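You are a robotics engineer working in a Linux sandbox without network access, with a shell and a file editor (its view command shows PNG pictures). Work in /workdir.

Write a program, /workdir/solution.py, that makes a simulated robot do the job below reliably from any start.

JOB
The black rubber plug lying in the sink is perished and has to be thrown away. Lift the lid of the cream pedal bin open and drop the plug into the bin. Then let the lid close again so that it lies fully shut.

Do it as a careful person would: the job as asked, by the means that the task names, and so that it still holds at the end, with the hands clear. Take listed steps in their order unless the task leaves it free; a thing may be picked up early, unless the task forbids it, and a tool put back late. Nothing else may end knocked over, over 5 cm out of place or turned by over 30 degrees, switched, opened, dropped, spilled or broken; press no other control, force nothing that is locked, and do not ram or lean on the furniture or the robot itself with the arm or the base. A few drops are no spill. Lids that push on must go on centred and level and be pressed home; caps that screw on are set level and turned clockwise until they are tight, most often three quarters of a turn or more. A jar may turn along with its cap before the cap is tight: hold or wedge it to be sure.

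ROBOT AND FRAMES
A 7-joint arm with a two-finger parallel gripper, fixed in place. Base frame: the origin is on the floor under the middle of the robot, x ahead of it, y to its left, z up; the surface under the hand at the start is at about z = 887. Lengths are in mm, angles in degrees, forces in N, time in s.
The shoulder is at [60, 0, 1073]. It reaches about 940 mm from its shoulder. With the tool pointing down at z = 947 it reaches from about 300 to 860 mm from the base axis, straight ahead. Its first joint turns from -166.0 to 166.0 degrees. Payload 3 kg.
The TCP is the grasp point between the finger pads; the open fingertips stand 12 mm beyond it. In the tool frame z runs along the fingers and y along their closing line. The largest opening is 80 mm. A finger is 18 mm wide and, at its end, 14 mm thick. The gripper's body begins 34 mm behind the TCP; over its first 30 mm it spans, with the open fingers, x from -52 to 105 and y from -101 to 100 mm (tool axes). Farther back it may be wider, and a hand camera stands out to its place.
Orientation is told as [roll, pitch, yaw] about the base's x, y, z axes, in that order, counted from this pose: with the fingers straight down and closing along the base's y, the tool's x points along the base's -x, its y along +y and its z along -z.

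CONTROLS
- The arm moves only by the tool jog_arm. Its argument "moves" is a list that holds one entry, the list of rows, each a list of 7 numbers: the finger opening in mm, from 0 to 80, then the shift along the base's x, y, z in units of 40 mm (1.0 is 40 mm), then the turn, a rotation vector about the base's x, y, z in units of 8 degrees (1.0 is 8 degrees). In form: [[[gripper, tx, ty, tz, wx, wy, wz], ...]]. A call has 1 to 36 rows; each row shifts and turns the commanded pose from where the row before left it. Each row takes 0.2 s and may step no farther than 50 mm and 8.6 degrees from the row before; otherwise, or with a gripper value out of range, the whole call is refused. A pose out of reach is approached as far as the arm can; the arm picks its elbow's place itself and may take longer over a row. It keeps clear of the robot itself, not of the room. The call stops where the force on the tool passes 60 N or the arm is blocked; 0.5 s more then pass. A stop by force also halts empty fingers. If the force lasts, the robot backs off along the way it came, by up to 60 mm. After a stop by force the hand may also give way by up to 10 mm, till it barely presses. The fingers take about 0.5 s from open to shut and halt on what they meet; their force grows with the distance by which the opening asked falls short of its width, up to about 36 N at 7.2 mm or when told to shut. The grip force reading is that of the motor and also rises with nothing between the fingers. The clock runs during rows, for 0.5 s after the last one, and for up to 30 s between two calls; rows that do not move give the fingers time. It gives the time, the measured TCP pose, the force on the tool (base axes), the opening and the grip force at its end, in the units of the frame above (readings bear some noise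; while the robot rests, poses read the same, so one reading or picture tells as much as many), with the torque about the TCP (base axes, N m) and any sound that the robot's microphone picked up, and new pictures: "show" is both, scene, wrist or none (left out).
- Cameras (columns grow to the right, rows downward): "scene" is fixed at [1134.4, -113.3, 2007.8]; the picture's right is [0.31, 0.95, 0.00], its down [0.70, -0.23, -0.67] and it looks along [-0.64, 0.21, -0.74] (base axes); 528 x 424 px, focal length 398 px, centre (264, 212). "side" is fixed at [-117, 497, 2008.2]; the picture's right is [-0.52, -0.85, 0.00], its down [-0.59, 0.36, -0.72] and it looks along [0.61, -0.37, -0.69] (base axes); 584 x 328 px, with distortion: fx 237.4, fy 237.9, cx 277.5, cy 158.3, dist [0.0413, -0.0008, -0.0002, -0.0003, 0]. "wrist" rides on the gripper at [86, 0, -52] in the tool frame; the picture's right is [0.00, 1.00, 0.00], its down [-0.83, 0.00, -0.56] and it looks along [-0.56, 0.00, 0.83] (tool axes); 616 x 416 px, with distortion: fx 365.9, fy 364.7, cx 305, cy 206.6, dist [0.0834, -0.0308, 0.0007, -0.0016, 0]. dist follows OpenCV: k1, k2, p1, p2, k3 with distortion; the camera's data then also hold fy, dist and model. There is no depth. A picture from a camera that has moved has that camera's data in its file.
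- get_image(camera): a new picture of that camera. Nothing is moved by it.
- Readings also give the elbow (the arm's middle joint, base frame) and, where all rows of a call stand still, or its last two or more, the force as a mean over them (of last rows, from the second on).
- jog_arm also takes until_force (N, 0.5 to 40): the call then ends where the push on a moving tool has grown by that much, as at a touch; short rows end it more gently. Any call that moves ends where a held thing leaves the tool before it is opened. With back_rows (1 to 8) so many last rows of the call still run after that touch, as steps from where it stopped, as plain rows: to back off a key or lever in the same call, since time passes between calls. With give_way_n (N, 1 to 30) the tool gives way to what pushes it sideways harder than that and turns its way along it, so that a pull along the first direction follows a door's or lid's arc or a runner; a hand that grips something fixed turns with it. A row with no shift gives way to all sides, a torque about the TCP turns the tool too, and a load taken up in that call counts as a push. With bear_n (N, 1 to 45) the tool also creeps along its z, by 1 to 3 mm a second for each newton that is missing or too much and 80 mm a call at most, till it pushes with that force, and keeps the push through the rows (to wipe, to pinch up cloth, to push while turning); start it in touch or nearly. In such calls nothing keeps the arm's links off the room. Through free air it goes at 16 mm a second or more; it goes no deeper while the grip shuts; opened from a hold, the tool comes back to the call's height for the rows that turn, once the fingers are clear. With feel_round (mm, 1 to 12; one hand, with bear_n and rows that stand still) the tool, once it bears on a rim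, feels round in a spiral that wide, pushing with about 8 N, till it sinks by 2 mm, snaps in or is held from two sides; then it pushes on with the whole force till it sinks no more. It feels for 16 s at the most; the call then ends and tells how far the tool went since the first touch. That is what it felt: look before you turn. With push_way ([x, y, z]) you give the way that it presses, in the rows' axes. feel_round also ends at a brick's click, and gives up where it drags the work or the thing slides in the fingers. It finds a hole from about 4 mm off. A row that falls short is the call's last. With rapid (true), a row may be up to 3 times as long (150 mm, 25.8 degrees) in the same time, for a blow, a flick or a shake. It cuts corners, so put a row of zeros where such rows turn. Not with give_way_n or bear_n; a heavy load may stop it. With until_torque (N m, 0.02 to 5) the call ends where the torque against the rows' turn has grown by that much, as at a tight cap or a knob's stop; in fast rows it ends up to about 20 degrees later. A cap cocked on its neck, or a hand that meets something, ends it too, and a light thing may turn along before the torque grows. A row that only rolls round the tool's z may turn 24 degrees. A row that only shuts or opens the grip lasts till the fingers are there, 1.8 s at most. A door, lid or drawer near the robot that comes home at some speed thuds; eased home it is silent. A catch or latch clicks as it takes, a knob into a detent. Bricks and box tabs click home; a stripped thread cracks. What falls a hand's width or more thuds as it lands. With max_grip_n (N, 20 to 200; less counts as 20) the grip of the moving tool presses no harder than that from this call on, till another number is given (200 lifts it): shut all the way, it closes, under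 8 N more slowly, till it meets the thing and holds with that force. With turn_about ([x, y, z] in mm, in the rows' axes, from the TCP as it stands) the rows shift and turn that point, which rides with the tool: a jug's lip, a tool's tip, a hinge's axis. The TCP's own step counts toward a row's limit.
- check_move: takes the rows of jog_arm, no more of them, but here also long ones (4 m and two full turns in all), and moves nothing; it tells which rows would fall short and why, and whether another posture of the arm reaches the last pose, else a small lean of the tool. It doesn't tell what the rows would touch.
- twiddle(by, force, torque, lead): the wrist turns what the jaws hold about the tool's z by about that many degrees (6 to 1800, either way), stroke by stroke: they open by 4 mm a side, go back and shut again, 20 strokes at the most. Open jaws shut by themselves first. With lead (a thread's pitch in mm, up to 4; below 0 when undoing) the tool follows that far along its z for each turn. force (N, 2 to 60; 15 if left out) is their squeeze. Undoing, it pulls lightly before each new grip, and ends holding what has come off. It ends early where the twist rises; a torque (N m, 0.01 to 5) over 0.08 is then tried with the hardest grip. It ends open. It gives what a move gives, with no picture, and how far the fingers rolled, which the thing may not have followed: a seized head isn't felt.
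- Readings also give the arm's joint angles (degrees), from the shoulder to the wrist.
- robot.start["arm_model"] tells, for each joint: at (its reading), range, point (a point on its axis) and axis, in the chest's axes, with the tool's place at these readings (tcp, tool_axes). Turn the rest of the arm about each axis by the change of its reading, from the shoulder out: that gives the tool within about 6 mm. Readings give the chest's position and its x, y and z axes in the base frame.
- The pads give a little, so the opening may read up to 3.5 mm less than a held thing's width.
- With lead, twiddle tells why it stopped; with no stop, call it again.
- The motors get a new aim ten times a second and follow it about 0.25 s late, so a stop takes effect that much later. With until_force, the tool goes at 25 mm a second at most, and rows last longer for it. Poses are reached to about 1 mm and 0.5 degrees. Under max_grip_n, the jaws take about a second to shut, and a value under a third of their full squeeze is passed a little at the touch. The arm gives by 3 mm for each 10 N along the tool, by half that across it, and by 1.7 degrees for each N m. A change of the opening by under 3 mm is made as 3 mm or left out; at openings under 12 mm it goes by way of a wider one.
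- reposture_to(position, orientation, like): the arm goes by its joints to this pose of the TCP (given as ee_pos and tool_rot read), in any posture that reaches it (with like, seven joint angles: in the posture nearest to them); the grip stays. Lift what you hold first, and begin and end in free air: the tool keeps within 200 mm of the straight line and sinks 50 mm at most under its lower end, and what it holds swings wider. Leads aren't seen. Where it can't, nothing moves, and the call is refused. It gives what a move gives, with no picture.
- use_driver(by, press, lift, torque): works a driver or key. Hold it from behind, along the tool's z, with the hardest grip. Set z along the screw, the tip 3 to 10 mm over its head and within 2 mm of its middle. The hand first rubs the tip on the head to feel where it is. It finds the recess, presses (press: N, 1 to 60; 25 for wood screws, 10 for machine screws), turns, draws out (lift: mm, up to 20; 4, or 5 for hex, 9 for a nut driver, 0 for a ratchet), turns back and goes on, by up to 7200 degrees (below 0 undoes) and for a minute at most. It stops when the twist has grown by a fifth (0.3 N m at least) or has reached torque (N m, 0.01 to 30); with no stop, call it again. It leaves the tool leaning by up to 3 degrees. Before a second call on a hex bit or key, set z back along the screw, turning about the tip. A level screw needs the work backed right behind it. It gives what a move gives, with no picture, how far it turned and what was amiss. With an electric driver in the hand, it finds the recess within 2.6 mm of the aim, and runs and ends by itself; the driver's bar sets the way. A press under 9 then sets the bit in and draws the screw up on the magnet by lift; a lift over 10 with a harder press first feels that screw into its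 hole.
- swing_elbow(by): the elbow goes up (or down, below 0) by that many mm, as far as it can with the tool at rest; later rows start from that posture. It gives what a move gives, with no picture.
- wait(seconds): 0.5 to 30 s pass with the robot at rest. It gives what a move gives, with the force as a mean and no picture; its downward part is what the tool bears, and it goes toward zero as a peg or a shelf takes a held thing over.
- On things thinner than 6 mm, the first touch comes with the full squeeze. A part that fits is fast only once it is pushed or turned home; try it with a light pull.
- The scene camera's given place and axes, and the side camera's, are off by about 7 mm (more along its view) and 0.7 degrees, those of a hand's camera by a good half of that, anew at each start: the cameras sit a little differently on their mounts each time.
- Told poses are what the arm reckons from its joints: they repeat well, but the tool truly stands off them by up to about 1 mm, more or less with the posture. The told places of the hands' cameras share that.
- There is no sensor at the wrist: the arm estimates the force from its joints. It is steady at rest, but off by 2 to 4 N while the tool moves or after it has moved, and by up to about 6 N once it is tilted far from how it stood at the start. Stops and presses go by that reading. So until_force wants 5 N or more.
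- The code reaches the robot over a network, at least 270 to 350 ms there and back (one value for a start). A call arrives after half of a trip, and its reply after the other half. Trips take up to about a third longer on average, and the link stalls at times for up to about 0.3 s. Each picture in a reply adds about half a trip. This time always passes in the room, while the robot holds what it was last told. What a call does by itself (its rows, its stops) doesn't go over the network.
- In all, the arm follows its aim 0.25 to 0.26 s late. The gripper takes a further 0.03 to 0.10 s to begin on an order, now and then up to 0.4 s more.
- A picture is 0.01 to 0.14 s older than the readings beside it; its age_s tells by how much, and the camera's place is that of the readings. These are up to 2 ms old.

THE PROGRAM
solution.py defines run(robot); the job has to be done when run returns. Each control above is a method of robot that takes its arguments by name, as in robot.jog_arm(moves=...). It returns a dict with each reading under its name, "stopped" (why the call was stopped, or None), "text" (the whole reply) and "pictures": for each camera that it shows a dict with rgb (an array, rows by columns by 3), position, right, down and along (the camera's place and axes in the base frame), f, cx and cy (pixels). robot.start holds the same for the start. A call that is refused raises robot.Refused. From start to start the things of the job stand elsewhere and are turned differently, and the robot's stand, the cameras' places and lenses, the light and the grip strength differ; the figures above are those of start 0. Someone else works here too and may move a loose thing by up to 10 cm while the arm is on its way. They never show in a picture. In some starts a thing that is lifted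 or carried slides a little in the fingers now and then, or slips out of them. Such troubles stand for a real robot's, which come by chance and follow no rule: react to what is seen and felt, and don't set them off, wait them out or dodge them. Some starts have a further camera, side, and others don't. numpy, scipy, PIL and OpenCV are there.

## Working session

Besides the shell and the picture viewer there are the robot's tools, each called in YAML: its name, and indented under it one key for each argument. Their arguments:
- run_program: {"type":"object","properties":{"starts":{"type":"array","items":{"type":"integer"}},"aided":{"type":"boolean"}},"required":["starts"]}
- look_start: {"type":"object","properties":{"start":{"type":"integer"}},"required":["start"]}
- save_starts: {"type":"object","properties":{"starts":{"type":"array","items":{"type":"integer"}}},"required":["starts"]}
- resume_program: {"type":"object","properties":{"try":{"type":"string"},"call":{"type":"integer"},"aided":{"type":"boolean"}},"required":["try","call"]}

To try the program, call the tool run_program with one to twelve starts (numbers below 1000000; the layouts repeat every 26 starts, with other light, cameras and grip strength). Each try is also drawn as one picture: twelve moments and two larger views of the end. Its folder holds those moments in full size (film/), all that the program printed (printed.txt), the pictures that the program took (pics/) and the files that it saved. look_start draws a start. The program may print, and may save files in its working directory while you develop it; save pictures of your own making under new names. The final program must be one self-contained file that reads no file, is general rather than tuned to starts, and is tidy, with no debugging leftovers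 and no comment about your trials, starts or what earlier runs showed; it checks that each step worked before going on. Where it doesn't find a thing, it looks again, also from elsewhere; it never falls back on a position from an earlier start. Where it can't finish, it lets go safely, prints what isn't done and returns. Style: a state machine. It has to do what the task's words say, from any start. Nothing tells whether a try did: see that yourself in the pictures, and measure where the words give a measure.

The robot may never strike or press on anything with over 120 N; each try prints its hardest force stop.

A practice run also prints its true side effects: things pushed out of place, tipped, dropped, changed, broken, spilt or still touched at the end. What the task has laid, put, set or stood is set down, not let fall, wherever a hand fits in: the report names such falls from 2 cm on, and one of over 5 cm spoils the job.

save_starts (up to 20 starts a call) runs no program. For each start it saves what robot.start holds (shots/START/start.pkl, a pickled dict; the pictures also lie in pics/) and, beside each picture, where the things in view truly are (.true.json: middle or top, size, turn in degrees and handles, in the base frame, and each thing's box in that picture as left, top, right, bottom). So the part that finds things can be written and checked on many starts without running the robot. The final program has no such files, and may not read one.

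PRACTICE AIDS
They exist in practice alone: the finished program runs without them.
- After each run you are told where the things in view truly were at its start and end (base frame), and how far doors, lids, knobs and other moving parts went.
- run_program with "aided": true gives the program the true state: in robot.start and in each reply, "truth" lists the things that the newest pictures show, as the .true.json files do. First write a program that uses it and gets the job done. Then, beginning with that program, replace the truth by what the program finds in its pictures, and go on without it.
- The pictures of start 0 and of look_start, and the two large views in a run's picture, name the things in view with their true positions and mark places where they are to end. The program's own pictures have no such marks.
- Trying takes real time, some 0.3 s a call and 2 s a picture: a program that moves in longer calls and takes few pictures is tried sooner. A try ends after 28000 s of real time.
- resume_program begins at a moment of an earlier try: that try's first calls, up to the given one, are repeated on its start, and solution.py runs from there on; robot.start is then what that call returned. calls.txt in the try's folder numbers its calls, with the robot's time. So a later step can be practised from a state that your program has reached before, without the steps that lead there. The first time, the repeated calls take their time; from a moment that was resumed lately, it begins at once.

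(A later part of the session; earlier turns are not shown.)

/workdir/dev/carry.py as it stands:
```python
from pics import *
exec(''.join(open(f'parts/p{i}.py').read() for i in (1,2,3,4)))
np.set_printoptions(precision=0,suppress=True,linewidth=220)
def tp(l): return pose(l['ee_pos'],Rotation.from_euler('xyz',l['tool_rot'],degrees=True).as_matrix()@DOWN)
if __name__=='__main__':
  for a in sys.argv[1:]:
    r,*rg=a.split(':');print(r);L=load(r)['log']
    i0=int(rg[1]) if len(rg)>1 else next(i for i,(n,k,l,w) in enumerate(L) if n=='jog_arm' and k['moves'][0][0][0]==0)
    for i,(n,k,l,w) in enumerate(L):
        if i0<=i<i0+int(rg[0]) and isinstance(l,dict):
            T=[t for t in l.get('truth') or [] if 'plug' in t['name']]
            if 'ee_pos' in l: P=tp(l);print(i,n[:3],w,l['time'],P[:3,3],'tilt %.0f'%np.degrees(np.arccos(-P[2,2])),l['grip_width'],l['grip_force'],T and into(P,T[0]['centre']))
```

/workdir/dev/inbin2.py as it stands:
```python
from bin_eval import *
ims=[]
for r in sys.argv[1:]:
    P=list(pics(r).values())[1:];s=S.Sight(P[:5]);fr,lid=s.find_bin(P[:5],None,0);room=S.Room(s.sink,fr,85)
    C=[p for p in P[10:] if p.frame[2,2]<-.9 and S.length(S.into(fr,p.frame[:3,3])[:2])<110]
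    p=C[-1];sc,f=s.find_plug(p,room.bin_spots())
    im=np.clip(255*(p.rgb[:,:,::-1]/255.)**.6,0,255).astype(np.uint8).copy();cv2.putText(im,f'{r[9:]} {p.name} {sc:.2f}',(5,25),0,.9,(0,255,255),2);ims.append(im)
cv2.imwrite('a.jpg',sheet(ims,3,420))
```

run_program:
  starts: [964258,104179,353546,848483,908596,731173,537864,795941,774778,618701,513376,425887]

```text
start 964258: the program ran to its end; ended at 165 s after 80 calls; force stops 0; side effects: none; picture: runs/029_start964258/film.png
truly, at the start (base frame, mm): pedal bin lid middle [572.0, 65.0, 1243.0], turned to -0.0 degrees (shut 0.0, open 94.0); pedal bin middle [573.0, 64.0, 1052.0], turned -135.0 degrees; pedal middle [467.0, 170.0, 918.0], turned to -0.0 degrees (shut 0.0, open 6.0)
truly, at the end (base frame, mm): pedal bin lid middle [572.0, 65.0, 1243.0], turned to -0.0 degrees (shut 0.0, open 94.0); pedal bin middle [573.0, 64.0, 1052.0], turned -135.0 degrees
truly, parts that move: pedal bin lid turns from 0 (shut) to 94 (open) degrees: -0 at the start, -0 to 85.2 on the way, -0 at the end; pedal turns from 0 (shut) to 6 (open) degrees: -0 at the start, -0 to -0 on the way, -0 at the end; extractor switch turns from -10 (shut) to 10 (open) degrees: -10 at the start, -10 to -10 on the way, -10 at the end; mixer spout turns from -45 (shut) to 45 (open) degrees: 19 at the start, 19 to 19 on the way, 19 at the end
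Done: the plug lies in the bin and the lid is shut.

start 104179: the program ran to its end; ended at 181 s after 84 calls; force stops 0; side effects: none; picture: runs/029_start104179/film.png
truly, at the start (base frame, mm): pedal bin lid middle [398.0, -315.0, 1253.0], turned to -0.0 degrees (shut 0.0, open 94.0); sink plug middle [429.0, 141.0, 664.0], turned 146.0 degrees; pedal bin middle [399.0, -316.0, 1062.0], turned -104.0 degrees; mixer lever middle [783.0, 275.0, 1086.0], turned to -0.0 degrees (shut 0.0, open 28.0); mixer head middle [792.0, 262.0, 1060.0], turned to -60.0 degrees (shut -60.0, open 60.0); mixer spout middle [693.0, 217.0, 957.0], turned to 19.0 degrees (shut -45.0, open 45.0); water heat dial middle [627.0, 212.0, 1685.0], turned to 70.0 degrees (shut 0.0, open 210.0)
truly, at the end (base frame, mm): pedal bin lid middle [398.0, -315.0, 1253.0], turned to -0.0 degrees (shut 0.0, open 94.0); sink plug middle [414.0, -334.0, 928.0], turned 127.0 degrees; pedal bin middle [399.0, -316.0, 1062.0], turned -104.0 degrees
truly, parts that move: pedal bin lid turns from 0 (shut) to 94 (open) degrees: -0 at the start, -0 to 85.3 on the way, -0 at the end; mixer lever turns from 0 (shut) to 28 (open) degrees: -0 at the start, -0 to -0 on the way, -0 at the end; mixer head turns from -60 (shut) to 60 (open) degrees: -60 at the start, -60 to -60 on the way, -60 at the end; mixer spout turns from -45 (shut) to 45 (open) degrees: 19 at the start, 19 to 19 on the way, 19 at the end; water heat dial turns from 0 (shut) to 210 (open) degrees: 70 at the start, 70 to 70 on the way, 70 at the end; water heater switch turns from -10 (shut) to 10 (open) degrees: 10 at the start, 10 to 10 on the way, 10 at the end; pedal turns from 0 (shut) to 6 (open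) degrees: -0 at the start, -0 to -0 on the way, -0 at the end; extractor switch turns from -10 (shut) to 10 (open) degrees: -10 at the start, -10 to -10 on the way, -10 at the end
Done: the plug lies in the bin and the lid is shut.

start 353546: the program ran to its end; ended at 197 s after 95 calls; force stops 0; side effects: none; picture: runs/029_start353546/film.png
truly, at the start (base frame, mm): pedal bin lid middle [611.0, 132.0, 1252.0], turned to -0.0 degrees (shut 0.0, open 94.0); sink plug middle [456.0, 439.0, 663.0], turned -118.0 degrees; pedal bin middle [610.0, 133.0, 1061.0], turned 29.0 degrees; extractor switch middle [856.0, -22.0, 1465.0], turned to -10.0 degrees (shut -10.0, open 10.0); pedal middle [683.0, 2.0, 928.0], turned to -0.0 degrees (shut 0.0, open 6.0)
truly, at the end (base frame, mm): pedal bin lid middle [611.0, 132.0, 1252.0], turned to -0.0 degrees (shut 0.0, open 94.0); sink plug middle [603.0, 135.0, 927.0], turned 107.0 degrees; pedal bin middle [610.0, 133.0, 1061.0], turned 29.0 degrees
truly, parts that move: pedal bin lid turns from 0 (shut) to 94 (open) degrees: -0 at the start, -0 to 85.4 on the way, -0 at the end; extractor switch turns from -10 (shut) to 10 (open) degrees: -10 at the start, -10 to -10 on the way, -10 at the end; pedal turns from 0 (shut) to 6 (open) degrees: -0 at the start, -0 to -0 on the way, -0 at the end; water heat dial turns from 0 (shut) to 210 (open) degrees: 70 at the start, 70 to 70 on the way, 70 at the end; water heater switch turns from -10 (shut) to 10 (open) degrees: 10 at the start, 10 to 10 on the way, 10 at the end; gas cock turns from 0 (shut) to 90 (open) degrees: 90 at the start, 90 to 90 on the way, 90 at the end; mixer lever turns from 0 (shut) to 28 (open) degrees: -0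 at the start, -0 to -0 on the way, -0 at the end; mixer head turns from -60 (shut) to 60 (open) degrees: -60 at the start, -60 to -60 on the way, -60 at the end
Done: the plug lies in the bin and the lid is shut.

start 848483: the program ran to its end; ended at 67 s after 34 calls; force stops 0; side effects: none; picture: runs/029_start848483/film.png
truly, at the start (base frame, mm): pedal bin lid middle [883.0, -90.0, 1152.0], turned to -0.0 degrees (shut 0.0, open 94.0); sink plug middle [441.0, 539.0, 665.0], turned 130.0 degrees; pedal bin middle [709.0, -77.0, 1075.0], turned 16.0 degrees
truly, at the end (base frame, mm): pedal bin lid middle [883.0, -90.0, 1152.0], turned to -0.0 degrees (shut 0.0, open 94.0); sink plug middle [441.0, 539.0, 665.0], turned 130.0 degrees; pedal bin middle [709.0, -77.0, 1075.0], turned 16.0 degrees
truly, parts that move: pedal bin lid turns from 0 (shut) to 94 (open) degrees: -0 at the start, -0 to -0 on the way, -0 at the end
SURVEY: no bin is seen standing by the sink
SURVEY: no bin is seen standing by the sink
SURVEY: no bin is seen standing by the sink
Not done: the plug has not been seen in the bin; the lid has not been seen to lie shut.

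start 908596: the program ran to its end; ended at 176 s after 86 calls; force stops 0; side effects: none; picture: runs/029_start908596/film.png
truly, at the start (base frame, mm): pedal bin lid middle [669.0, 101.0, 1250.0], turned to -0.0 degrees (shut 0.0, open 94.0); sink plug middle [467.0, 497.0, 661.0], turned 59.0 degrees; pedal bin middle [668.0, 100.0, 1059.0], turned 178.0 degrees
truly, at the end (base frame, mm): pedal bin lid middle [669.0, 101.0, 1250.0], turned to -0.0 degrees (shut 0.0, open 94.0); sink plug middle [668.0, 116.0, 925.0], turned 31.0 degrees; pedal bin middle [668.0, 100.0, 1059.0], turned 178.0 degrees
truly, parts that move: pedal bin lid turns from 0 (shut) to 94 (open) degrees: -0 at the start, -0 to 85.1 on the way, -0 at the end; mixer lever turns from 0 (shut) to 28 (open) degrees: -0 at the start, -0 to -0 on the way, -0 at the end; gas cock turns from 0 (shut) to 90 (open) degrees: 90 at the start, 90 to 90 on the way, 90 at the end; mixer head turns from -60 (shut) to 60 (open) degrees: -60 at the start, -60 to -60 on the way, -60 at the end; pedal turns from 0 (shut) to 6 (open) degrees: -0 at the start, -0 to -0 on the way, -0 at the end; mixer spout turns from -45 (shut) to 45 (open) degrees: 19 at the start, 19 to 19 on the way, 19 at the end; extractor switch turns from -10 (shut) to 10 (open) degrees: -10 at the start, -10 to -10 on the way, -10 at the end; water heat dial turns from 0 (shut) to 210 (open) degrees: 70 at the start, 70 to 70 on the way, 70 at the end
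Done: the plug lies in the bin and the lid is shut.

start 731173: the program ran to its end; ended at 169 s after 83 calls; force stops 0; side effects: none; picture: runs/029_start731173/film.png
truly, at the start (base frame, mm): pedal bin lid middle [603.0, 369.0, 1258.0], turned to -0.0 degrees (shut 0.0, open 94.0); sink plug middle [134.0, 732.0, 670.0], turned 157.0 degrees; pedal bin middle [604.0, 369.0, 1068.0], turned -97.0 degrees
truly, at the end (base frame, mm): pedal bin lid middle [603.0, 369.0, 1258.0], turned to -0.0 degrees (shut 0.0, open 94.0); sink plug middle [593.0, 362.0, 934.0], turned 105.0 degrees; pedal bin middle [604.0, 369.0, 1068.0], turned -97.0 degrees
truly, parts that move: pedal bin lid turns from 0 (shut) to 94 (open) degrees: -0 at the start, -0 to 85.8 on the way, -0 at the end; extractor switch turns from -10 (shut) to 10 (open) degrees: -10 at the start, -10 to -10 on the way, -10 at the end; pedal turns from 0 (shut) to 6 (open) degrees: -0 at the start, -0 to -0 on the way, -0 at the end; mixer spout turns from -45 (shut) to 45 (open) degrees: 19 at the start, 19 to 19 on the way, 19 at the end; mixer head turns from -60 (shut) to 60 (open) degrees: -60 at the start, -60 to -60 on the way, -60 at the end; mixer lever turns from 0 (shut) to 28 (open) degrees: -0 at the start, -0 to -0 on the way, -0 at the end
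Done: the plug lies in the bin and the lid is shut.

start 537864: the program ran to its end; ended at 204 s after 99 calls; force stops 0; side effects: none; picture: runs/029_start537864/film.png
truly, at the start (base frame, mm): pedal bin lid middle [439.0, 350.0, 1251.0], turned to -0.0 degrees (shut 0.0, open 94.0); sink plug middle [81.0, 602.0, 662.0], turned -41.0 degrees; pedal bin middle [440.0, 350.0, 1060.0], turned -49.0 degrees
truly, at the end (base frame, mm): pedal bin lid middle [439.0, 350.0, 1251.0], turned to -0.0 degrees (shut 0.0, open 94.0); sink plug middle [483.0, 350.0, 926.0], turned -57.0 degrees; pedal bin middle [440.0, 350.0, 1060.0], turned -49.0 degrees
truly, parts that move: pedal bin lid turns from 0 (shut) to 94 (open) degrees: -0 at the start, -0 to 85.2 on the way, -0 at the end; pedal turns from 0 (shut) to 6 (open) degrees: -0 at the start, -0 to -0 on the way, -0 at the end; extractor switch turns from -10 (shut) to 10 (open) degrees: -10 at the start, -10 to -10 on the way, -10 at the end; mixer spout turns from -45 (shut) to 45 (open) degrees: 19 at the start, 19 to 19 on the way, 19 at the end; mixer head turns from -60 (shut) to 60 (open) degrees: -60 at the start, -60 to -60 on the way, -60 at the end; mixer lever turns from 0 (shut) to 28 (open) degrees: -0 at the start, -0 to -0 on the way, -0 at the end
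Done: the plug lies in the bin and the lid is shut.

start 795941: the program ran to its end; ended at 168 s after 86 calls; force stops 0; side effects: none; picture: runs/029_start795941/film.png
truly, at the start (base frame, mm): pedal bin lid middle [666.0, 64.0, 1252.0], turned to -0.0 degrees (shut 0.0, open 94.0); sink plug middle [654.0, 558.0, 664.0], turned 141.0 degrees; pedal bin middle [667.0, 64.0, 1062.0], turned -109.0 degrees; extractor switch middle [867.0, -140.0, 1465.0], turned to -10.0 degrees (shut -10.0, open 10.0); pedal middle [525.0, 112.0, 928.0], turned to -0.0 degrees (shut 0.0, open 6.0)
truly, at the end (base frame, mm): pedal bin lid middle [666.0, 64.0, 1252.0], turned to -0.0 degrees (shut 0.0, open 94.0); sink plug middle [651.0, 77.0, 928.0], turned 54.0 degrees; pedal bin middle [667.0, 64.0, 1062.0], turned -109.0 degrees
truly, parts that move: pedal bin lid turns from 0 (shut) to 94 (open) degrees: -0 at the start, -0 to 85.7 on the way, -0 at the end; extractor switch turns from -10 (shut) to 10 (open) degrees: -10 at the start, -10 to -10 on the way, -10 at the end; pedal turns from 0 (shut) to 6 (open) degrees: -0 at the start, -0 to -0 on the way, -0 at the end; mixer spout turns from -45 (shut) to 45 (open) degrees: 19 at the start, 19 to 19 on the way, 19 at the end; mixer head turns from -60 (shut) to 60 (open) degrees: -60 at the start, -60 to -60 on the way, -60 at the end; mixer lever turns from 0 (shut) to 28 (open) degrees: -0 at the start, -0 to -0 on the way, -0 at the end
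Done: the plug lies in the bin and the lid is shut.

start 774778: the program ran to its end; ended at 157 s after 80 calls; force stops 0; side effects: none; picture: runs/029_start774778/film.png
truly, at the start (base frame, mm): pedal bin lid middle [557.0, -7.0, 1243.0], turned to -0.0 degrees (shut 0.0, open 94.0); sink plug middle [544.0, 593.0, 654.0], turned -55.0 degrees; pedal bin middle [558.0, -8.0, 1052.0], turned -148.0 degrees; pedal middle [478.0, 118.0, 919.0], turned to -0.0 degrees (shut 0.0, open 6.0); extractor switch middle [864.0, -110.0, 1455.0], turned to -10.0 degrees (shut -10.0, open 10.0)
truly, at the end (base frame, mm): pedal bin lid middle [557.0, -7.0, 1243.0], turned to -0.0 degrees (shut 0.0, open 94.0); sink plug middle [554.0, -15.0, 918.0], turned -60.0 degrees; pedal bin middle [558.0, -8.0, 1052.0], turned -148.0 degrees
truly, parts that move: pedal bin lid turns from 0 (shut) to 94 (open) degrees: -0 at the start, -0 to 85.4 on the way, -0 at the end; pedal turns from 0 (shut) to 6 (open) degrees: -0 at the start, -0 to -0 on the way, -0 at the end; extractor switch turns from -10 (shut) to 10 (open) degrees: -10 at the start, -10 to -10 on the way, -10 at the end; mixer spout turns from -45 (shut) to 45 (open) degrees: 19 at the start, 19 to 19 on the way, 19 at the end; mixer head turns from -60 (shut) to 60 (open) degrees: -60 at the start, -60 to -60 on the way, -60 at the end; mixer lever turns from 0 (shut) to 28 (open) degrees: -0 at the start, -0 to -0 on the way, -0 at the end
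Done: the plug lies in the bin and the lid is shut.

start 618701: the program ran to its end; ended at 173 s after 83 calls; force stops 0; side effects: none; picture: runs/029_start618701/film.png
truly, at the start (base frame, mm): pedal bin lid middle [683.0, -126.0, 1246.0], turned to -0.0 degrees (shut 0.0, open 94.0); sink plug middle [547.0, 233.0, 657.0], turned -1.0 degrees; pedal bin middle [684.0, -126.0, 1055.0], turned -125.0 degrees; pedal middle [561.0, -40.0, 922.0], turned to -0.0 degrees (shut 0.0, open 6.0); extractor switch middle [853.0, -260.0, 1458.0], turned to -10.0 degrees (shut -10.0, open 10.0)
truly, at the end (base frame, mm): pedal bin lid middle [683.0, -126.0, 1246.0], turned to -0.0 degrees (shut 0.0, open 94.0); sink plug middle [698.0, -125.0, 921.0], turned -41.0 degrees; pedal bin middle [684.0, -126.0, 1055.0], turned -125.0 degrees
truly, parts that move: pedal bin lid turns from 0 (shut) to 94 (open) degrees: -0 at the start, -0 to 85.9 on the way, -0 at the end; pedal turns from 0 (shut) to 6 (open) degrees: -0 at the start, -0 to -0 on the way, -0 at the end; extractor switch turns from -10 (shut) to 10 (open) degrees: -10 at the start, -10 to -10 on the way, -10 at the end; water heat dial turns from 0 (shut) to 210 (open) degrees: 70 at the start, 70 to 70 on the way, 70 at the end; mixer spout turns from -45 (shut) to 45 (open) degrees: 19 at the start, 19 to 19 on the way, 19 at the end
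Done: the plug lies in the bin and the lid is shut.

start 513376: the program ran to its end; ended at 173 s after 85 calls; force stops 0; side effects: none; picture: runs/029_start513376/film.png
truly, at the start (base frame, mm): pedal bin lid middle [613.0, 35.0, 1256.0], turned to -0.0 degrees (shut 0.0, open 94.0); sink plug middle [442.0, 472.0, 667.0], turned -167.0 degrees; pedal bin middle [613.0, 34.0, 1065.0], turned -149.0 degrees; pedal middle [536.0, 163.0, 931.0], turned to -0.0 degrees (shut 0.0, open 6.0)
truly, at the end (base frame, mm): pedal bin lid middle [613.0, 35.0, 1256.0], turned to -0.0 degrees (shut 0.0, open 94.0); pedal bin middle [613.0, 34.0, 1065.0], turned -149.0 degrees
truly, parts that move: pedal bin lid turns from 0 (shut) to 94 (open) degrees: -0 at the start, -0 to 85.6 on the way, -0 at the end; pedal turns from 0 (shut) to 6 (open) degrees: -0 at the start, -0 to -0 on the way, -0 at the end; extractor switch turns from -10 (shut) to 10 (open) degrees: -10 at the start, -10 to -10 on the way, -10 at the end; mixer spout turns from -45 (shut) to 45 (open) degrees: 19 at the start, 19 to 19 on the way, 19 at the end; mixer lever turns from 0 (shut) to 28 (open) degrees: -0 at the start, -0 to -0 on the way, -0 at the end; mixer head turns from -60 (shut) to 60 (open) degrees: -60 at the start, -60 to -60 on the way, -60 at the end
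Done: the plug lies in the bin and the lid is shut.

start 425887: the program ran to its end; ended at 187 s after 90 calls; force stops 0; side effects: none; picture: runs/029_start425887/film.png
truly, at the start (base frame, mm): pedal bin lid middle [436.0, -429.0, 1253.0], turned to -0.0 degrees (shut 0.0, open 94.0); sink plug middle [690.0, -13.0, 665.0], turned -4.0 degrees; pedal bin middle [436.0, -430.0, 1063.0], turned -162.0 degrees
truly, at the end (base frame, mm): pedal bin lid middle [436.0, -429.0, 1253.0], turned to -0.0 degrees (shut 0.0, open 94.0); sink plug middle [460.0, -442.0, 929.0], turned -16.0 degrees; pedal bin middle [436.0, -430.0, 1063.0], turned -162.0 degrees
truly, parts that move: pedal bin lid turns from 0 (shut) to 94 (open) degrees: -0 at the start, -0 to 85.6 on the way, -0 at the end; pedal turns from 0 (shut) to 6 (open) degrees: -0 at the start, -0 to -0 on the way, -0 at the end; extractor switch turns from -10 (shut) to 10 (open) degrees: -10 at the start, -10 to -10 on the way, -10 at the end; mixer spout turns from -45 (shut) to 45 (open) degrees: 19 at the start, 19 to 19 on the way, 19 at the end; mixer head turns from -60 (shut) to 60 (open) degrees: -60 at the start, -60 to -60 on the way, -60 at the end; mixer lever turns from 0 (shut) to 28 (open) degrees: -0 at the start, -0 to -0 on the way, -0 at the end; water heat dial turns from 0 (shut) to 210 (open) degrees: 70 at the start, 70 to 70 on the way, 70 at the end
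Done: the plug lies in the bin and the lid is shut.
```

run_program:
  starts: [308914,418531,142074,981381,514214,897507,846236]

```text
start 308914: the program ran to its end; ended at 215 s after 106 calls; force stops 0; side effects: none; picture: runs/030_start308914/film.png
truly, at the start (base frame, mm): pedal bin lid middle [567.0, -82.0, 1256.0], turned to -0.0 degrees (shut 0.0, open 94.0); sink plug middle [579.0, 367.0, 667.0], turned -31.0 degrees; pedal bin middle [567.0, -81.0, 1065.0], turned -47.0 degrees; extractor switch middle [878.0, -261.0, 1469.0], turned to -10.0 degrees (shut -10.0, open 10.0); pedal middle [458.0, -184.0, 932.0], turned to -0.0 degrees (shut 0.0, open 6.0)
truly, at the end (base frame, mm): pedal bin lid middle [567.0, -82.0, 1256.0], turned to -0.0 degrees (shut 0.0, open 94.0); sink plug middle [563.0, -90.0, 931.0], turned -65.0 degrees; pedal bin middle [567.0, -81.0, 1065.0], turned -47.0 degrees
truly, parts that move: pedal bin lid turns from 0 (shut) to 94 (open) degrees: -0 at the start, -0 to 85.4 on the way, -0 at the end; extractor switch turns from -10 (shut) to 10 (open) degrees: -10 at the start, -10 to -10 on the way, -10 at the end; pedal turns from 0 (shut) to 6 (open) degrees: -0 at the start, -0 to -0 on the way, -0 at the end; water heat dial turns from 0 (shut) to 210 (open) degrees: 70 at the start, 70 to 70 on the way, 70 at the end; water heater switch turns from -10 (shut) to 10 (open) degrees: 10 at the start, 10 to 10 on the way, 10 at the end; mixer lever turns from 0 (shut) to 28 (open) degrees: -0 at the start, -0 to -0 on the way, -0 at the end; mixer spout turns from -45 (shut) to 45 (open) degrees: 19 at the start, 19 to 19 on the way, 19 at the end; mixer head turns from -60 (shut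) to 60 (open) degrees: -60 at the start, -60 to -60 on the way, -60 at the end
PICK_PLUG: the plug isn't where it was seen
Done: the plug lies in the bin and the lid is shut.

start 418531: the program ran to its end; ended at 179 s after 88 calls; force stops 0; side effects: none; picture: runs/030_start418531/film.png
truly, at the start (base frame, mm): pedal bin lid middle [609.0, -368.0, 1245.0], turned to -0.0 degrees (shut 0.0, open 94.0); sink plug middle [725.0, -37.0, 657.0], turned -13.0 degrees; pedal bin middle [608.0, -368.0, 1055.0], turned 106.0 degrees
truly, at the end (base frame, mm): pedal bin lid middle [609.0, -368.0, 1245.0], turned to -0.0 degrees (shut 0.0, open 94.0); sink plug middle [615.0, -358.0, 921.0], turned -26.0 degrees; pedal bin middle [608.0, -368.0, 1055.0], turned 106.0 degrees
truly, parts that move: pedal bin lid turns from 0 (shut) to 94 (open) degrees: -0 at the start, -0 to 85.5 on the way, -0 at the end; extractor switch turns from -10 (shut) to 10 (open) degrees: -10 at the start, -10 to -10 on the way, -10 at the end; pedal turns from 0 (shut) to 6 (open) degrees: -0 at the start, -0 to -0 on the way, -0 at the end; water heat dial turns from 0 (shut) to 210 (open) degrees: 70 at the start, 70 to 70 on the way, 70 at the end; mixer spout turns from -45 (shut) to 45 (open) degrees: 19 at the start, 19 to 19 on the way, 19 at the end; mixer lever turns from 0 (shut) to 28 (open) degrees: -0 at the start, -0 to -0 on the way, -0 at the end; mixer head turns from -60 (shut) to 60 (open) degrees: -60 at the start, -60 to -60 on the way, -60 at the end
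PICK_PLUG: the plug isn't where it was seen
Done: the plug lies in the bin and the lid is shut.

start 142074: the program ran to its end; ended at 185 s after 87 calls; force stops 0; side effects: none; picture: runs/030_start142074/film.png
truly, at the start (base frame, mm): pedal bin lid middle [465.0, 206.0, 1258.0], turned to -0.0 degrees (shut 0.0, open 94.0); sink plug middle [101.0, 633.0, 670.0], turned -141.0 degrees; pedal bin middle [465.0, 205.0, 1068.0], turned -176.0 degrees
truly, at the end (base frame, mm): pedal bin lid middle [465.0, 206.0, 1258.0], turned to -0.0 degrees (shut 0.0, open 94.0); sink plug middle [473.0, 203.0, 934.0], turned 162.0 degrees; pedal bin middle [465.0, 205.0, 1068.0], turned -176.0 degrees
truly, parts that move: pedal bin lid turns from 0 (shut) to 94 (open) degrees: -0 at the start, -0 to 85.4 on the way, -0 at the end; pedal turns from 0 (shut) to 6 (open) degrees: -0 at the start, -0 to -0 on the way, -0 at the end; mixer spout turns from -45 (shut) to 45 (open) degrees: 19 at the start, 19 to 19 on the way, 19 at the end; mixer head turns from -60 (shut) to 60 (open) degrees: -60 at the start, -60 to -60 on the way, -60 at the end; mixer lever turns from 0 (shut) to 28 (open) degrees: -0 at the start, -0 to -0 on the way, -0 at the end; extractor switch turns from -10 (shut) to 10 (open) degrees: -10 at the start, -10 to -10 on the way, -10 at the end
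Done: the plug lies in the bin and the lid is shut.

start 981381: the program ran to its end; ended at 198 s after 95 calls; force stops 0; side effects: none; picture: runs/030_start981381/film.png
truly, at the start (base frame, mm): pedal bin lid middle [432.0, -368.0, 1241.0], turned to -0.0 degrees (shut 0.0, open 94.0); sink plug middle [743.0, -196.0, 652.0], turned -160.0 degrees; pedal bin middle [433.0, -367.0, 1050.0], turned -14.0 degrees
truly, at the end (base frame, mm): pedal bin lid middle [432.0, -368.0, 1241.0], turned to -0.0 degrees (shut 0.0, open 94.0); sink plug middle [437.0, -365.0, 916.0], turned -164.0 degrees; pedal bin middle [433.0, -367.0, 1050.0], turned -14.0 degrees
truly, parts that move: pedal bin lid turns from 0 (shut) to 94 (open) degrees: -0 at the start, -0 to 85.2 on the way, -0 at the end; extractor switch turns from -10 (shut) to 10 (open) degrees: -10 at the start, -10 to -10 on the way, -10 at the end; water heat dial turns from 0 (shut) to 210 (open) degrees: 70 at the start, 70 to 70 on the way, 70 at the end; water heater switch turns from -10 (shut) to 10 (open) degrees: 10 at the start, 10 to 10 on the way, 10 at the end; gas cock turns from 0 (shut) to 90 (open) degrees: 90 at the start, 90 to 90 on the way, 90 at the end; mixer spout turns from -45 (shut) to 45 (open) degrees: 19 at the start, 19 to 19 on the way, 19 at the end; mixer lever turns from 0 (shut) to 28 (open) degrees: -0 at the start, -0 to -0 on the way, -0 at the end; mixer head turns from -60 (shut) to 60 (open) degrees: -60 at the start, -60 to -60 on the way, -60 at the end
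Done: the plug lies in the bin and the lid is shut.

start 514214: the program ran to its end; ended at 202 s after 101 calls; force stops 0; side effects: none; picture: runs/030_start514214/film.png
truly, at the start (base frame, mm): pedal bin lid middle [191.0, -621.0, 1240.0], turned to -0.0 degrees (shut 0.0, open 94.0); sink plug middle [435.0, -284.0, 652.0], turned -172.0 degrees; pedal bin middle [192.0, -621.0, 1050.0], turned -132.0 degrees; water heater switch middle [802.0, -216.0, 1652.0], turned to 10.0 degrees (shut -10.0, open 10.0)
truly, at the end (base frame, mm): pedal bin lid middle [191.0, -621.0, 1240.0], turned to -0.0 degrees (shut 0.0, open 94.0); sink plug middle [184.0, -629.0, 916.0], turned 160.0 degrees; pedal bin middle [192.0, -621.0, 1050.0], turned -132.0 degrees
truly, parts that move: pedal bin lid turns from 0 (shut) to 94 (open) degrees: -0 at the start, -0 to 85.8 on the way, -0 at the end; water heater switch turns from -10 (shut) to 10 (open) degrees: 10 at the start, 10 to 10 on the way, 10 at the end; pedal turns from 0 (shut) to 6 (open) degrees: -0 at the start, -0 to -0 on the way, -0 at the end; extractor switch turns from -10 (shut) to 10 (open) degrees: -10 at the start, -10 to -10 on the way, -10 at the end; mixer spout turns from -45 (shut) to 45 (open) degrees: 19 at the start, 19 to 19 on the way, 19 at the end; mixer head turns from -60 (shut) to 60 (open) degrees: -60 at the start, -60 to -60 on the way, -60 at the end; mixer lever turns from 0 (shut) to 28 (open) degrees: -0 at the start, -0 to -0 on the way, -0 at the end
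CHECK_BIN: no bin is seen standing by the sink
Done: the plug lies in the bin and the lid is shut.

start 897507: the program ran to its end; ended at 167 s after 81 calls; force stops 0; side effects: none; picture: runs/030_start897507/film.png
truly, at the start (base frame, mm): pedal bin lid middle [570.0, -22.0, 1246.0], turned to -0.0 degrees (shut 0.0, open 94.0); sink plug middle [629.0, 337.0, 658.0], turned -61.0 degrees; pedal bin middle [570.0, -23.0, 1056.0], turned -176.0 degrees; extractor switch middle [885.0, -92.0, 1459.0], turned to -10.0 degrees (shut -10.0, open 10.0); pedal middle [560.0, 127.0, 922.0], turned to -0.0 degrees (shut 0.0, open 6.0)
truly, at the end (base frame, mm): pedal bin lid middle [570.0, -22.0, 1246.0], turned to -0.0 degrees (shut 0.0, open 94.0); pedal bin middle [570.0, -23.0, 1056.0], turned -176.0 degrees
truly, parts that move: pedal bin lid turns from 0 (shut) to 94 (open) degrees: -0 at the start, -0 to 85.4 on the way, -0 at the end; extractor switch turns from -10 (shut) to 10 (open) degrees: -10 at the start, -10 to -10 on the way, -10 at the end; pedal turns from 0 (shut) to 6 (open) degrees: -0 at the start, -0 to -0 on the way, -0 at the end; water heat dial turns from 0 (shut) to 210 (open) degrees: 70 at the start, 70 to 70 on the way, 70 at the end; mixer spout turns from -45 (shut) to 45 (open) degrees: 19 at the start, 19 to 19 on the way, 19 at the end; mixer lever turns from 0 (shut) to 28 (open) degrees: -0 at the start, -0 to -0 on the way, -0 at the end; mixer head turns from -60 (shut) to 60 (open) degrees: -60 at the start, -60 to -60 on the way, -60 at the end
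Done: the plug lies in the bin and the lid is shut.

start 846236: the program ran to its end; ended at 198 s after 95 calls; force stops 0; side effects: none; picture: runs/030_start846236/film.png
truly, at the start (base frame, mm): pedal bin lid middle [570.0, 78.0, 1240.0], turned to -0.0 degrees (shut 0.0, open 94.0); sink plug middle [571.0, 465.0, 652.0], turned -14.0 degrees; pedal bin middle [571.0, 78.0, 1050.0], turned -90.0 degrees
truly, at the end (base frame, mm): pedal bin lid middle [570.0, 78.0, 1240.0], turned to -0.0 degrees (shut 0.0, open 94.0); sink plug middle [569.0, 74.0, 916.0], turned -60.0 degrees; pedal bin middle [571.0, 78.0, 1050.0], turned -90.0 degrees
truly, parts that move: pedal bin lid turns from 0 (shut) to 94 (open) degrees: -0 at the start, -0 to 85.5 on the way, -0 at the end; pedal turns from 0 (shut) to 6 (open) degrees: -0 at the start, -0 to -0 on the way, -0 at the end; extractor switch turns from -10 (shut) to 10 (open) degrees: -10 at the start, -10 to -10 on the way, -10 at the end; mixer spout turns from -45 (shut) to 45 (open) degrees: 19 at the start, 19 to 19 on the way, 19 at the end; mixer head turns from -60 (shut) to 60 (open) degrees: -60 at the start, -60 to -60 on the way, -60 at the end; mixer lever turns from 0 (shut) to 28 (open) degrees: -0 at the start, -0 to -0 on the way, -0 at the end; water heat dial turns from 0 (shut) to 210 (open) degrees: 70 at the start, 70 to 70 on the way, 70 at the end
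PICK_PLUG: the plug isn't where it was seen
Done: the plug lies in the bin and the lid is shut.
```

run_program:
  starts: [587875,767380,493237,127340,203781,650020,780021]

```text
start 587875: the program ran to its end; ended at 200 s after 99 calls; force stops 0; side effects: none; picture: runs/031_start587875/film.png
truly, at the start (base frame, mm): pedal bin lid middle [697.0, -29.0, 1248.0], turned to -0.0 degrees (shut 0.0, open 94.0); sink plug middle [532.0, 419.0, 659.0], turned -8.0 degrees; pedal bin middle [698.0, -30.0, 1057.0], turned -140.0 degrees; pedal middle [602.0, 86.0, 924.0], turned to -0.0 degrees (shut 0.0, open 6.0)
truly, at the end (base frame, mm): pedal bin lid middle [697.0, -29.0, 1248.0], turned to -0.0 degrees (shut 0.0, open 94.0); sink plug middle [694.0, -60.0, 923.0], turned -21.0 degrees; pedal bin middle [698.0, -30.0, 1057.0], turned -140.0 degrees
truly, parts that move: pedal bin lid turns from 0 (shut) to 94 (open) degrees: -0 at the start, -0 to 85.4 on the way, -0 at the end; pedal turns from 0 (shut) to 6 (open) degrees: -0 at the start, -0 to -0 on the way, -0 at the end; extractor switch turns from -10 (shut) to 10 (open) degrees: -10 at the start, -10 to -10 on the way, -10 at the end; mixer spout turns from -45 (shut) to 45 (open) degrees: 19 at the start, 19 to 19 on the way, 19 at the end; mixer head turns from -60 (shut) to 60 (open) degrees: -60 at the start, -60 to -60 on the way, -60 at the end; mixer lever turns from 0 (shut) to 28 (open) degrees: -0 at the start, -0 to -0 on the way, -0 at the end; water heat dial turns from 0 (shut) to 210 (open) degrees: 70 at the start, 70 to 70 on the way, 70 at the end
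PICK_PLUG: the plug isn't where it was seen
Done: the plug lies in the bin and the lid is shut.

start 767380: the program ran to its end; ended at 205 s after 96 calls; force stops 0; side effects: none; picture: runs/031_start767380/film.png
truly, at the start (base frame, mm): pedal bin lid middle [598.0, -147.0, 1257.0], turned to -0.0 degrees (shut 0.0, open 94.0); sink plug middle [422.0, 385.0, 669.0], turned 150.0 degrees; pedal bin middle [598.0, -146.0, 1067.0], turned 1.0 degrees; extractor switch middle [799.0, -301.0, 1470.0], turned to -10.0 degrees (shut -10.0, open 10.0)
truly, at the end (base frame, mm): pedal bin lid middle [598.0, -147.0, 1257.0], turned to -0.0 degrees (shut 0.0, open 94.0); sink plug middle [587.0, -149.0, 933.0], turned 91.0 degrees; pedal bin middle [598.0, -146.0, 1067.0], turned 1.0 degrees
truly, parts that move: pedal bin lid turns from 0 (shut) to 94 (open) degrees: -0 at the start, -0 to 85.1 on the way, -0 at the end; extractor switch turns from -10 (shut) to 10 (open) degrees: -10 at the start, -10 to -10 on the way, -10 at the end; mixer lever turns from 0 (shut) to 28 (open) degrees: -0 at the start, -0 to -0 on the way, -0 at the end; mixer spout turns from -45 (shut) to 45 (open) degrees: 19 at the start, 19 to 19 on the way, 19 at the end; pedal turns from 0 (shut) to 6 (open) degrees: -0 at the start, -0 to -0 on the way, -0 at the end
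Done: the plug lies in the bin and the lid is shut.

start 493237: the program ran to its end; ended at 178 s after 85 calls; force stops 0; side effects: none; picture: runs/031_start493237/film.png
truly, at the start (base frame, mm): pedal bin lid middle [581.0, 39.0, 1249.0], turned to -0.0 degrees (shut 0.0, open 94.0); sink plug middle [693.0, 405.0, 660.0], turned 126.0 degrees; pedal bin middle [582.0, 39.0, 1058.0], turned -108.0 degrees; pedal middle [439.0, 85.0, 925.0], turned to -0.0 degrees (shut 0.0, open 6.0)
truly, at the end (base frame, mm): pedal bin lid middle [581.0, 39.0, 1249.0], turned to -0.0 degrees (shut 0.0, open 94.0); sink plug middle [583.0, 41.0, 924.0], turned 99.0 degrees; pedal bin middle [582.0, 39.0, 1058.0], turned -108.0 degrees
truly, parts that move: pedal bin lid turns from 0 (shut) to 94 (open) degrees: -0 at the start, -0 to 85.6 on the way, -0 at the end; pedal turns from 0 (shut) to 6 (open) degrees: -0 at the start, -0 to -0 on the way, -0 at the end; extractor switch turns from -10 (shut) to 10 (open) degrees: -10 at the start, -10 to -10 on the way, -10 at the end; mixer spout turns from -45 (shut) to 45 (open) degrees: 19 at the start, 19 to 19 on the way, 19 at the end; mixer head turns from -60 (shut) to 60 (open) degrees: -60 at the start, -60 to -60 on the way, -60 at the end; mixer lever turns from 0 (shut) to 28 (open) degrees: -0 at the start, -0 to -0 on the way, -0 at the end
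Done: the plug lies in the bin and the lid is shut.

start 127340: the program ran to its end; ended at 185 s after 87 calls; force stops 0; side effects: none; picture: runs/031_start127340/film.png
truly, at the start (base frame, mm): pedal bin lid middle [632.0, -19.0, 1246.0], turned to -0.0 degrees (shut 0.0, open 94.0); sink plug middle [652.0, 408.0, 658.0], turned 29.0 degrees; pedal bin middle [631.0, -20.0, 1056.0], turned 158.0 degrees; extractor switch middle [848.0, -100.0, 1459.0], turned to -10.0 degrees (shut -10.0, open 10.0); pedal middle [686.0, 120.0, 922.0], turned to -0.0 degrees (shut 0.0, open 6.0)
truly, at the end (base frame, mm): pedal bin lid middle [632.0, -19.0, 1246.0], turned to -0.0 degrees (shut 0.0, open 94.0); sink plug middle [588.0, -44.0, 922.0], turned -74.0 degrees; pedal bin middle [631.0, -20.0, 1056.0], turned 158.0 degrees
truly, parts that move: pedal bin lid turns from 0 (shut) to 94 (open) degrees: -0 at the start, -0 to 85.2 on the way, -0 at the end; extractor switch turns from -10 (shut) to 10 (open) degrees: -10 at the start, -10 to -10 on the way, -10 at the end; pedal turns from 0 (shut) to 6 (open) degrees: -0 at the start, -0 to -0 on the way, -0 at the end; mixer lever turns from 0 (shut) to 28 (open) degrees: -0 at the start, -0 to -0 on the way, -0 at the end; water heat dial turns from 0 (shut) to 210 (open) degrees: 70 at the start, 70 to 70 on the way, 70 at the end; mixer spout turns from -45 (shut) to 45 (open) degrees: 19 at the start, 19 to 19 on the way, 19 at the end; mixer head turns from -60 (shut) to 60 (open) degrees: -60 at the start, -60 to -60 on the way, -60 at the end
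Done: the plug lies in the bin and the lid is shut.

start 203781: the program ran to its end; ended at 189 s after 87 calls; force stops 0; side effects: none; picture: runs/031_start203781/film.png
truly, at the start (base frame, mm): pedal bin lid middle [542.0, -414.0, 1257.0], turned to -0.0 degrees (shut 0.0, open 94.0); sink plug middle [730.0, 24.0, 668.0], turned 164.0 degrees; pedal bin middle [543.0, -414.0, 1066.0], turned -106.0 degrees
truly, at the end (base frame, mm): pedal bin lid middle [542.0, -414.0, 1257.0], turned to -0.0 degrees (shut 0.0, open 94.0); sink plug middle [568.0, -420.0, 932.0], turned 117.0 degrees; pedal bin middle [543.0, -414.0, 1066.0], turned -106.0 degrees
truly, parts that move: pedal bin lid turns from 0 (shut) to 94 (open) degrees: -0 at the start, -0 to 85.7 on the way, -0 at the end; extractor switch turns from -10 (shut) to 10 (open) degrees: -10 at the start, -10 to -10 on the way, -10 at the end; pedal turns from 0 (shut) to 6 (open) degrees: -0 at the start, -0 to -0 on the way, -0 at the end; mixer spout turns from -45 (shut) to 45 (open) degrees: 19 at the start, 19 to 19 on the way, 19 at the end; mixer head turns from -60 (shut) to 60 (open) degrees: -60 at the start, -60 to -60 on the way, -60 at the end; mixer lever turns from 0 (shut) to 28 (open) degrees: -0 at the start, -0 to -0 on the way, -0 at the end; water heat dial turns from 0 (shut) to 210 (open) degrees: 70 at the start, 70 to 70 on the way, 70 at the end
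Done: the plug lies in the bin and the lid is shut.

start 650020: the program ran to its end; ended at 185 s after 91 calls; force stops 0; side effects: none; picture: runs/031_start650020/film.png
truly, at the start (base frame, mm): pedal bin lid middle [519.0, 154.0, 1259.0], turned to -0.0 degrees (shut 0.0, open 94.0); sink plug middle [325.0, 538.0, 670.0], turned -100.0 degrees; pedal bin middle [518.0, 153.0, 1068.0], turned 135.0 degrees
truly, at the end (base frame, mm): pedal bin lid middle [519.0, 154.0, 1259.0], turned to -0.0 degrees (shut 0.0, open 94.0); pedal bin middle [518.0, 153.0, 1068.0], turned 135.0 degrees
truly, parts that move: pedal bin lid turns from 0 (shut) to 94 (open) degrees: -0 at the start, -0 to 85.6 on the way, -0 at the end; water heat dial turns from 0 (shut) to 210 (open) degrees: 70 at the start, 70 to 70 on the way, 70 at the end; gas cock turns from 0 (shut) to 90 (open) degrees: 90 at the start, 90 to 90 on the way, 90 at the end; water heater switch turns from -10 (shut) to 10 (open) degrees: 10 at the start, 10 to 10 on the way, 10 at the end; pedal turns from 0 (shut) to 6 (open) degrees: -0 at the start, -0 to -0 on the way, -0 at the end; mixer spout turns from -45 (shut) to 45 (open) degrees: 19 at the start, 19 to 19 on the way, 19 at the end; mixer lever turns from 0 (shut) to 28 (open) degrees: -0 at the start, -0 to -0 on the way, -0 at the end; mixer head turns from -60 (shut) to 60 (open) degrees: -60 at the start, -60 to -60 on the way, -60 at the end
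Done: the plug lies in the bin and the lid is shut.

start 780021: the program ran to its end; ended at 186 s after 86 calls; force stops 0; side effects: none; picture: runs/031_start780021/film.png
truly, at the start (base frame, mm): pedal bin lid middle [503.0, -482.0, 1250.0], turned to -0.0 degrees (shut 0.0, open 94.0); sink plug middle [727.0, 78.0, 661.0], turned 80.0 degrees; pedal bin middle [504.0, -482.0, 1059.0], turned -109.0 degrees
truly, at the end (base frame, mm): pedal bin lid middle [503.0, -482.0, 1250.0], turned to -0.0 degrees (shut 0.0, open 94.0); sink plug middle [498.0, -497.0, 925.0], turned 45.0 degrees; pedal bin middle [504.0, -482.0, 1059.0], turned -109.0 degrees
truly, parts that move: pedal bin lid turns from 0 (shut) to 94 (open) degrees: -0 at the start, -0 to 85.7 on the way, -0 at the end; extractor switch turns from -10 (shut) to 10 (open) degrees: -10 at the start, -10 to -10 on the way, -10 at the end; pedal turns from 0 (shut) to 6 (open) degrees: -0 at the start, -0 to -0 on the way, -0 at the end; water heat dial turns from 0 (shut) to 210 (open) degrees: 70 at the start, 70 to 70 on the way, 70 at the end; mixer spout turns from -45 (shut) to 45 (open) degrees: 19 at the start, 19 to 19 on the way, 19 at the end; mixer head turns from -60 (shut) to 60 (open) degrees: -60 at the start, -60 to -60 on the way, -60 at the end; mixer lever turns from 0 (shut) to 28 (open) degrees: -0 at the start, -0 to -0 on the way, -0 at the end
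Done: the plug lies in the bin and the lid is shut.
```

```bash
cd /workdir/dev && export OMP_NUM_THREADS=1; python3 inbin2.py 029_start964258 029_start513376 030_start897507 031_start650020; cp a.jpg final_check.jpg; cat moved.py; echo ---; cat picks.py; echo ---; for d in ../runs/029* ../runs/03[01]*; do echo -n "${d:17}:$(grep -c get_image $d/calls.txt) "; done
```

```text
from carry import *
LAY=pickle.load(open('lay.pkl','rb'))
for d in sorted(sum((glob.glob(f'/workdir/runs/{a}*/log.pkl') for a in sys.argv[1:]),[])):
    D=pickle.load(open(d,'rb'));L=D['log'] if isinstance(D,dict) else None
    if not L: continue
    s=int(d.split('start')[1].split('/')[0]);K=D.get('sink');K=upright(*LAY[s%26][0]) if K is None else K;p0=None
    for i,e in enumerate(L):
        l=e[2]
        if not isinstance(l,dict): continue
        if l.get('grip_width',80)<22: break
        for t in l.get('truth') or []:
            if 'plug' in t['name']:
                p=into(K,t['centre'])
                if p0 is not None and length(p-p0)>4: print(d[14:-8],i,p0,p,'%.0f'%length(p-p0),t['tilt'],'wall %.0f'%bowl_distance(p))
                p0=p
---
import sys,glob,re
for d in sorted(sum((glob.glob(f'/workdir/runs/{a}*/notes.txt') for a in sys.argv[1:]),[])):
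    print('##',d[14:-10])
    for blk in re.split(r'(?m)^(?=\d+ t\d+ == )',open(d).read()):
        if not blk: continue
        h=blk.split('\n')[0];sc=re.findall(r'score (\S+)',blk)
        if 'look_in' in h: print('bin',*sc,end='; ')
        if 'find_plug' in h: print('find',*sc,end='; ')
        if 'pick_plug' in h:
            P=re.findall(r'plug \[(.*?)\] \((\d+), array\((.*?)\)\) up (\S+) share (\S+)',blk)
            print('@'+h.split()[0],P and ('T'+P[0][1],[round(x) for x in eval(P[0][2])],P[-1][3],'e',[round(float(x)) for x in P[-1][0].split()][:2]),*[p[4] for p in P],'w',*re.findall(r'grip 0 (\S+)',blk),'LEFT'*('left the tool' in blk),*[s[:22] for s in re.findall('SNAG (.*)',blk)])
    print()
---
104179:21 353546:21 425887:21 513376:21 537864:21 618701:21 731173:21 774778:21 795941:21 848483:18 908596:21 964258:21 142074:21 308914:24 418531:24 514214:23 846236:24 897507:21 981381:21 127340:21 203781:21 493237:21 587875:24 650020:21 767380:21 780021:21 
```

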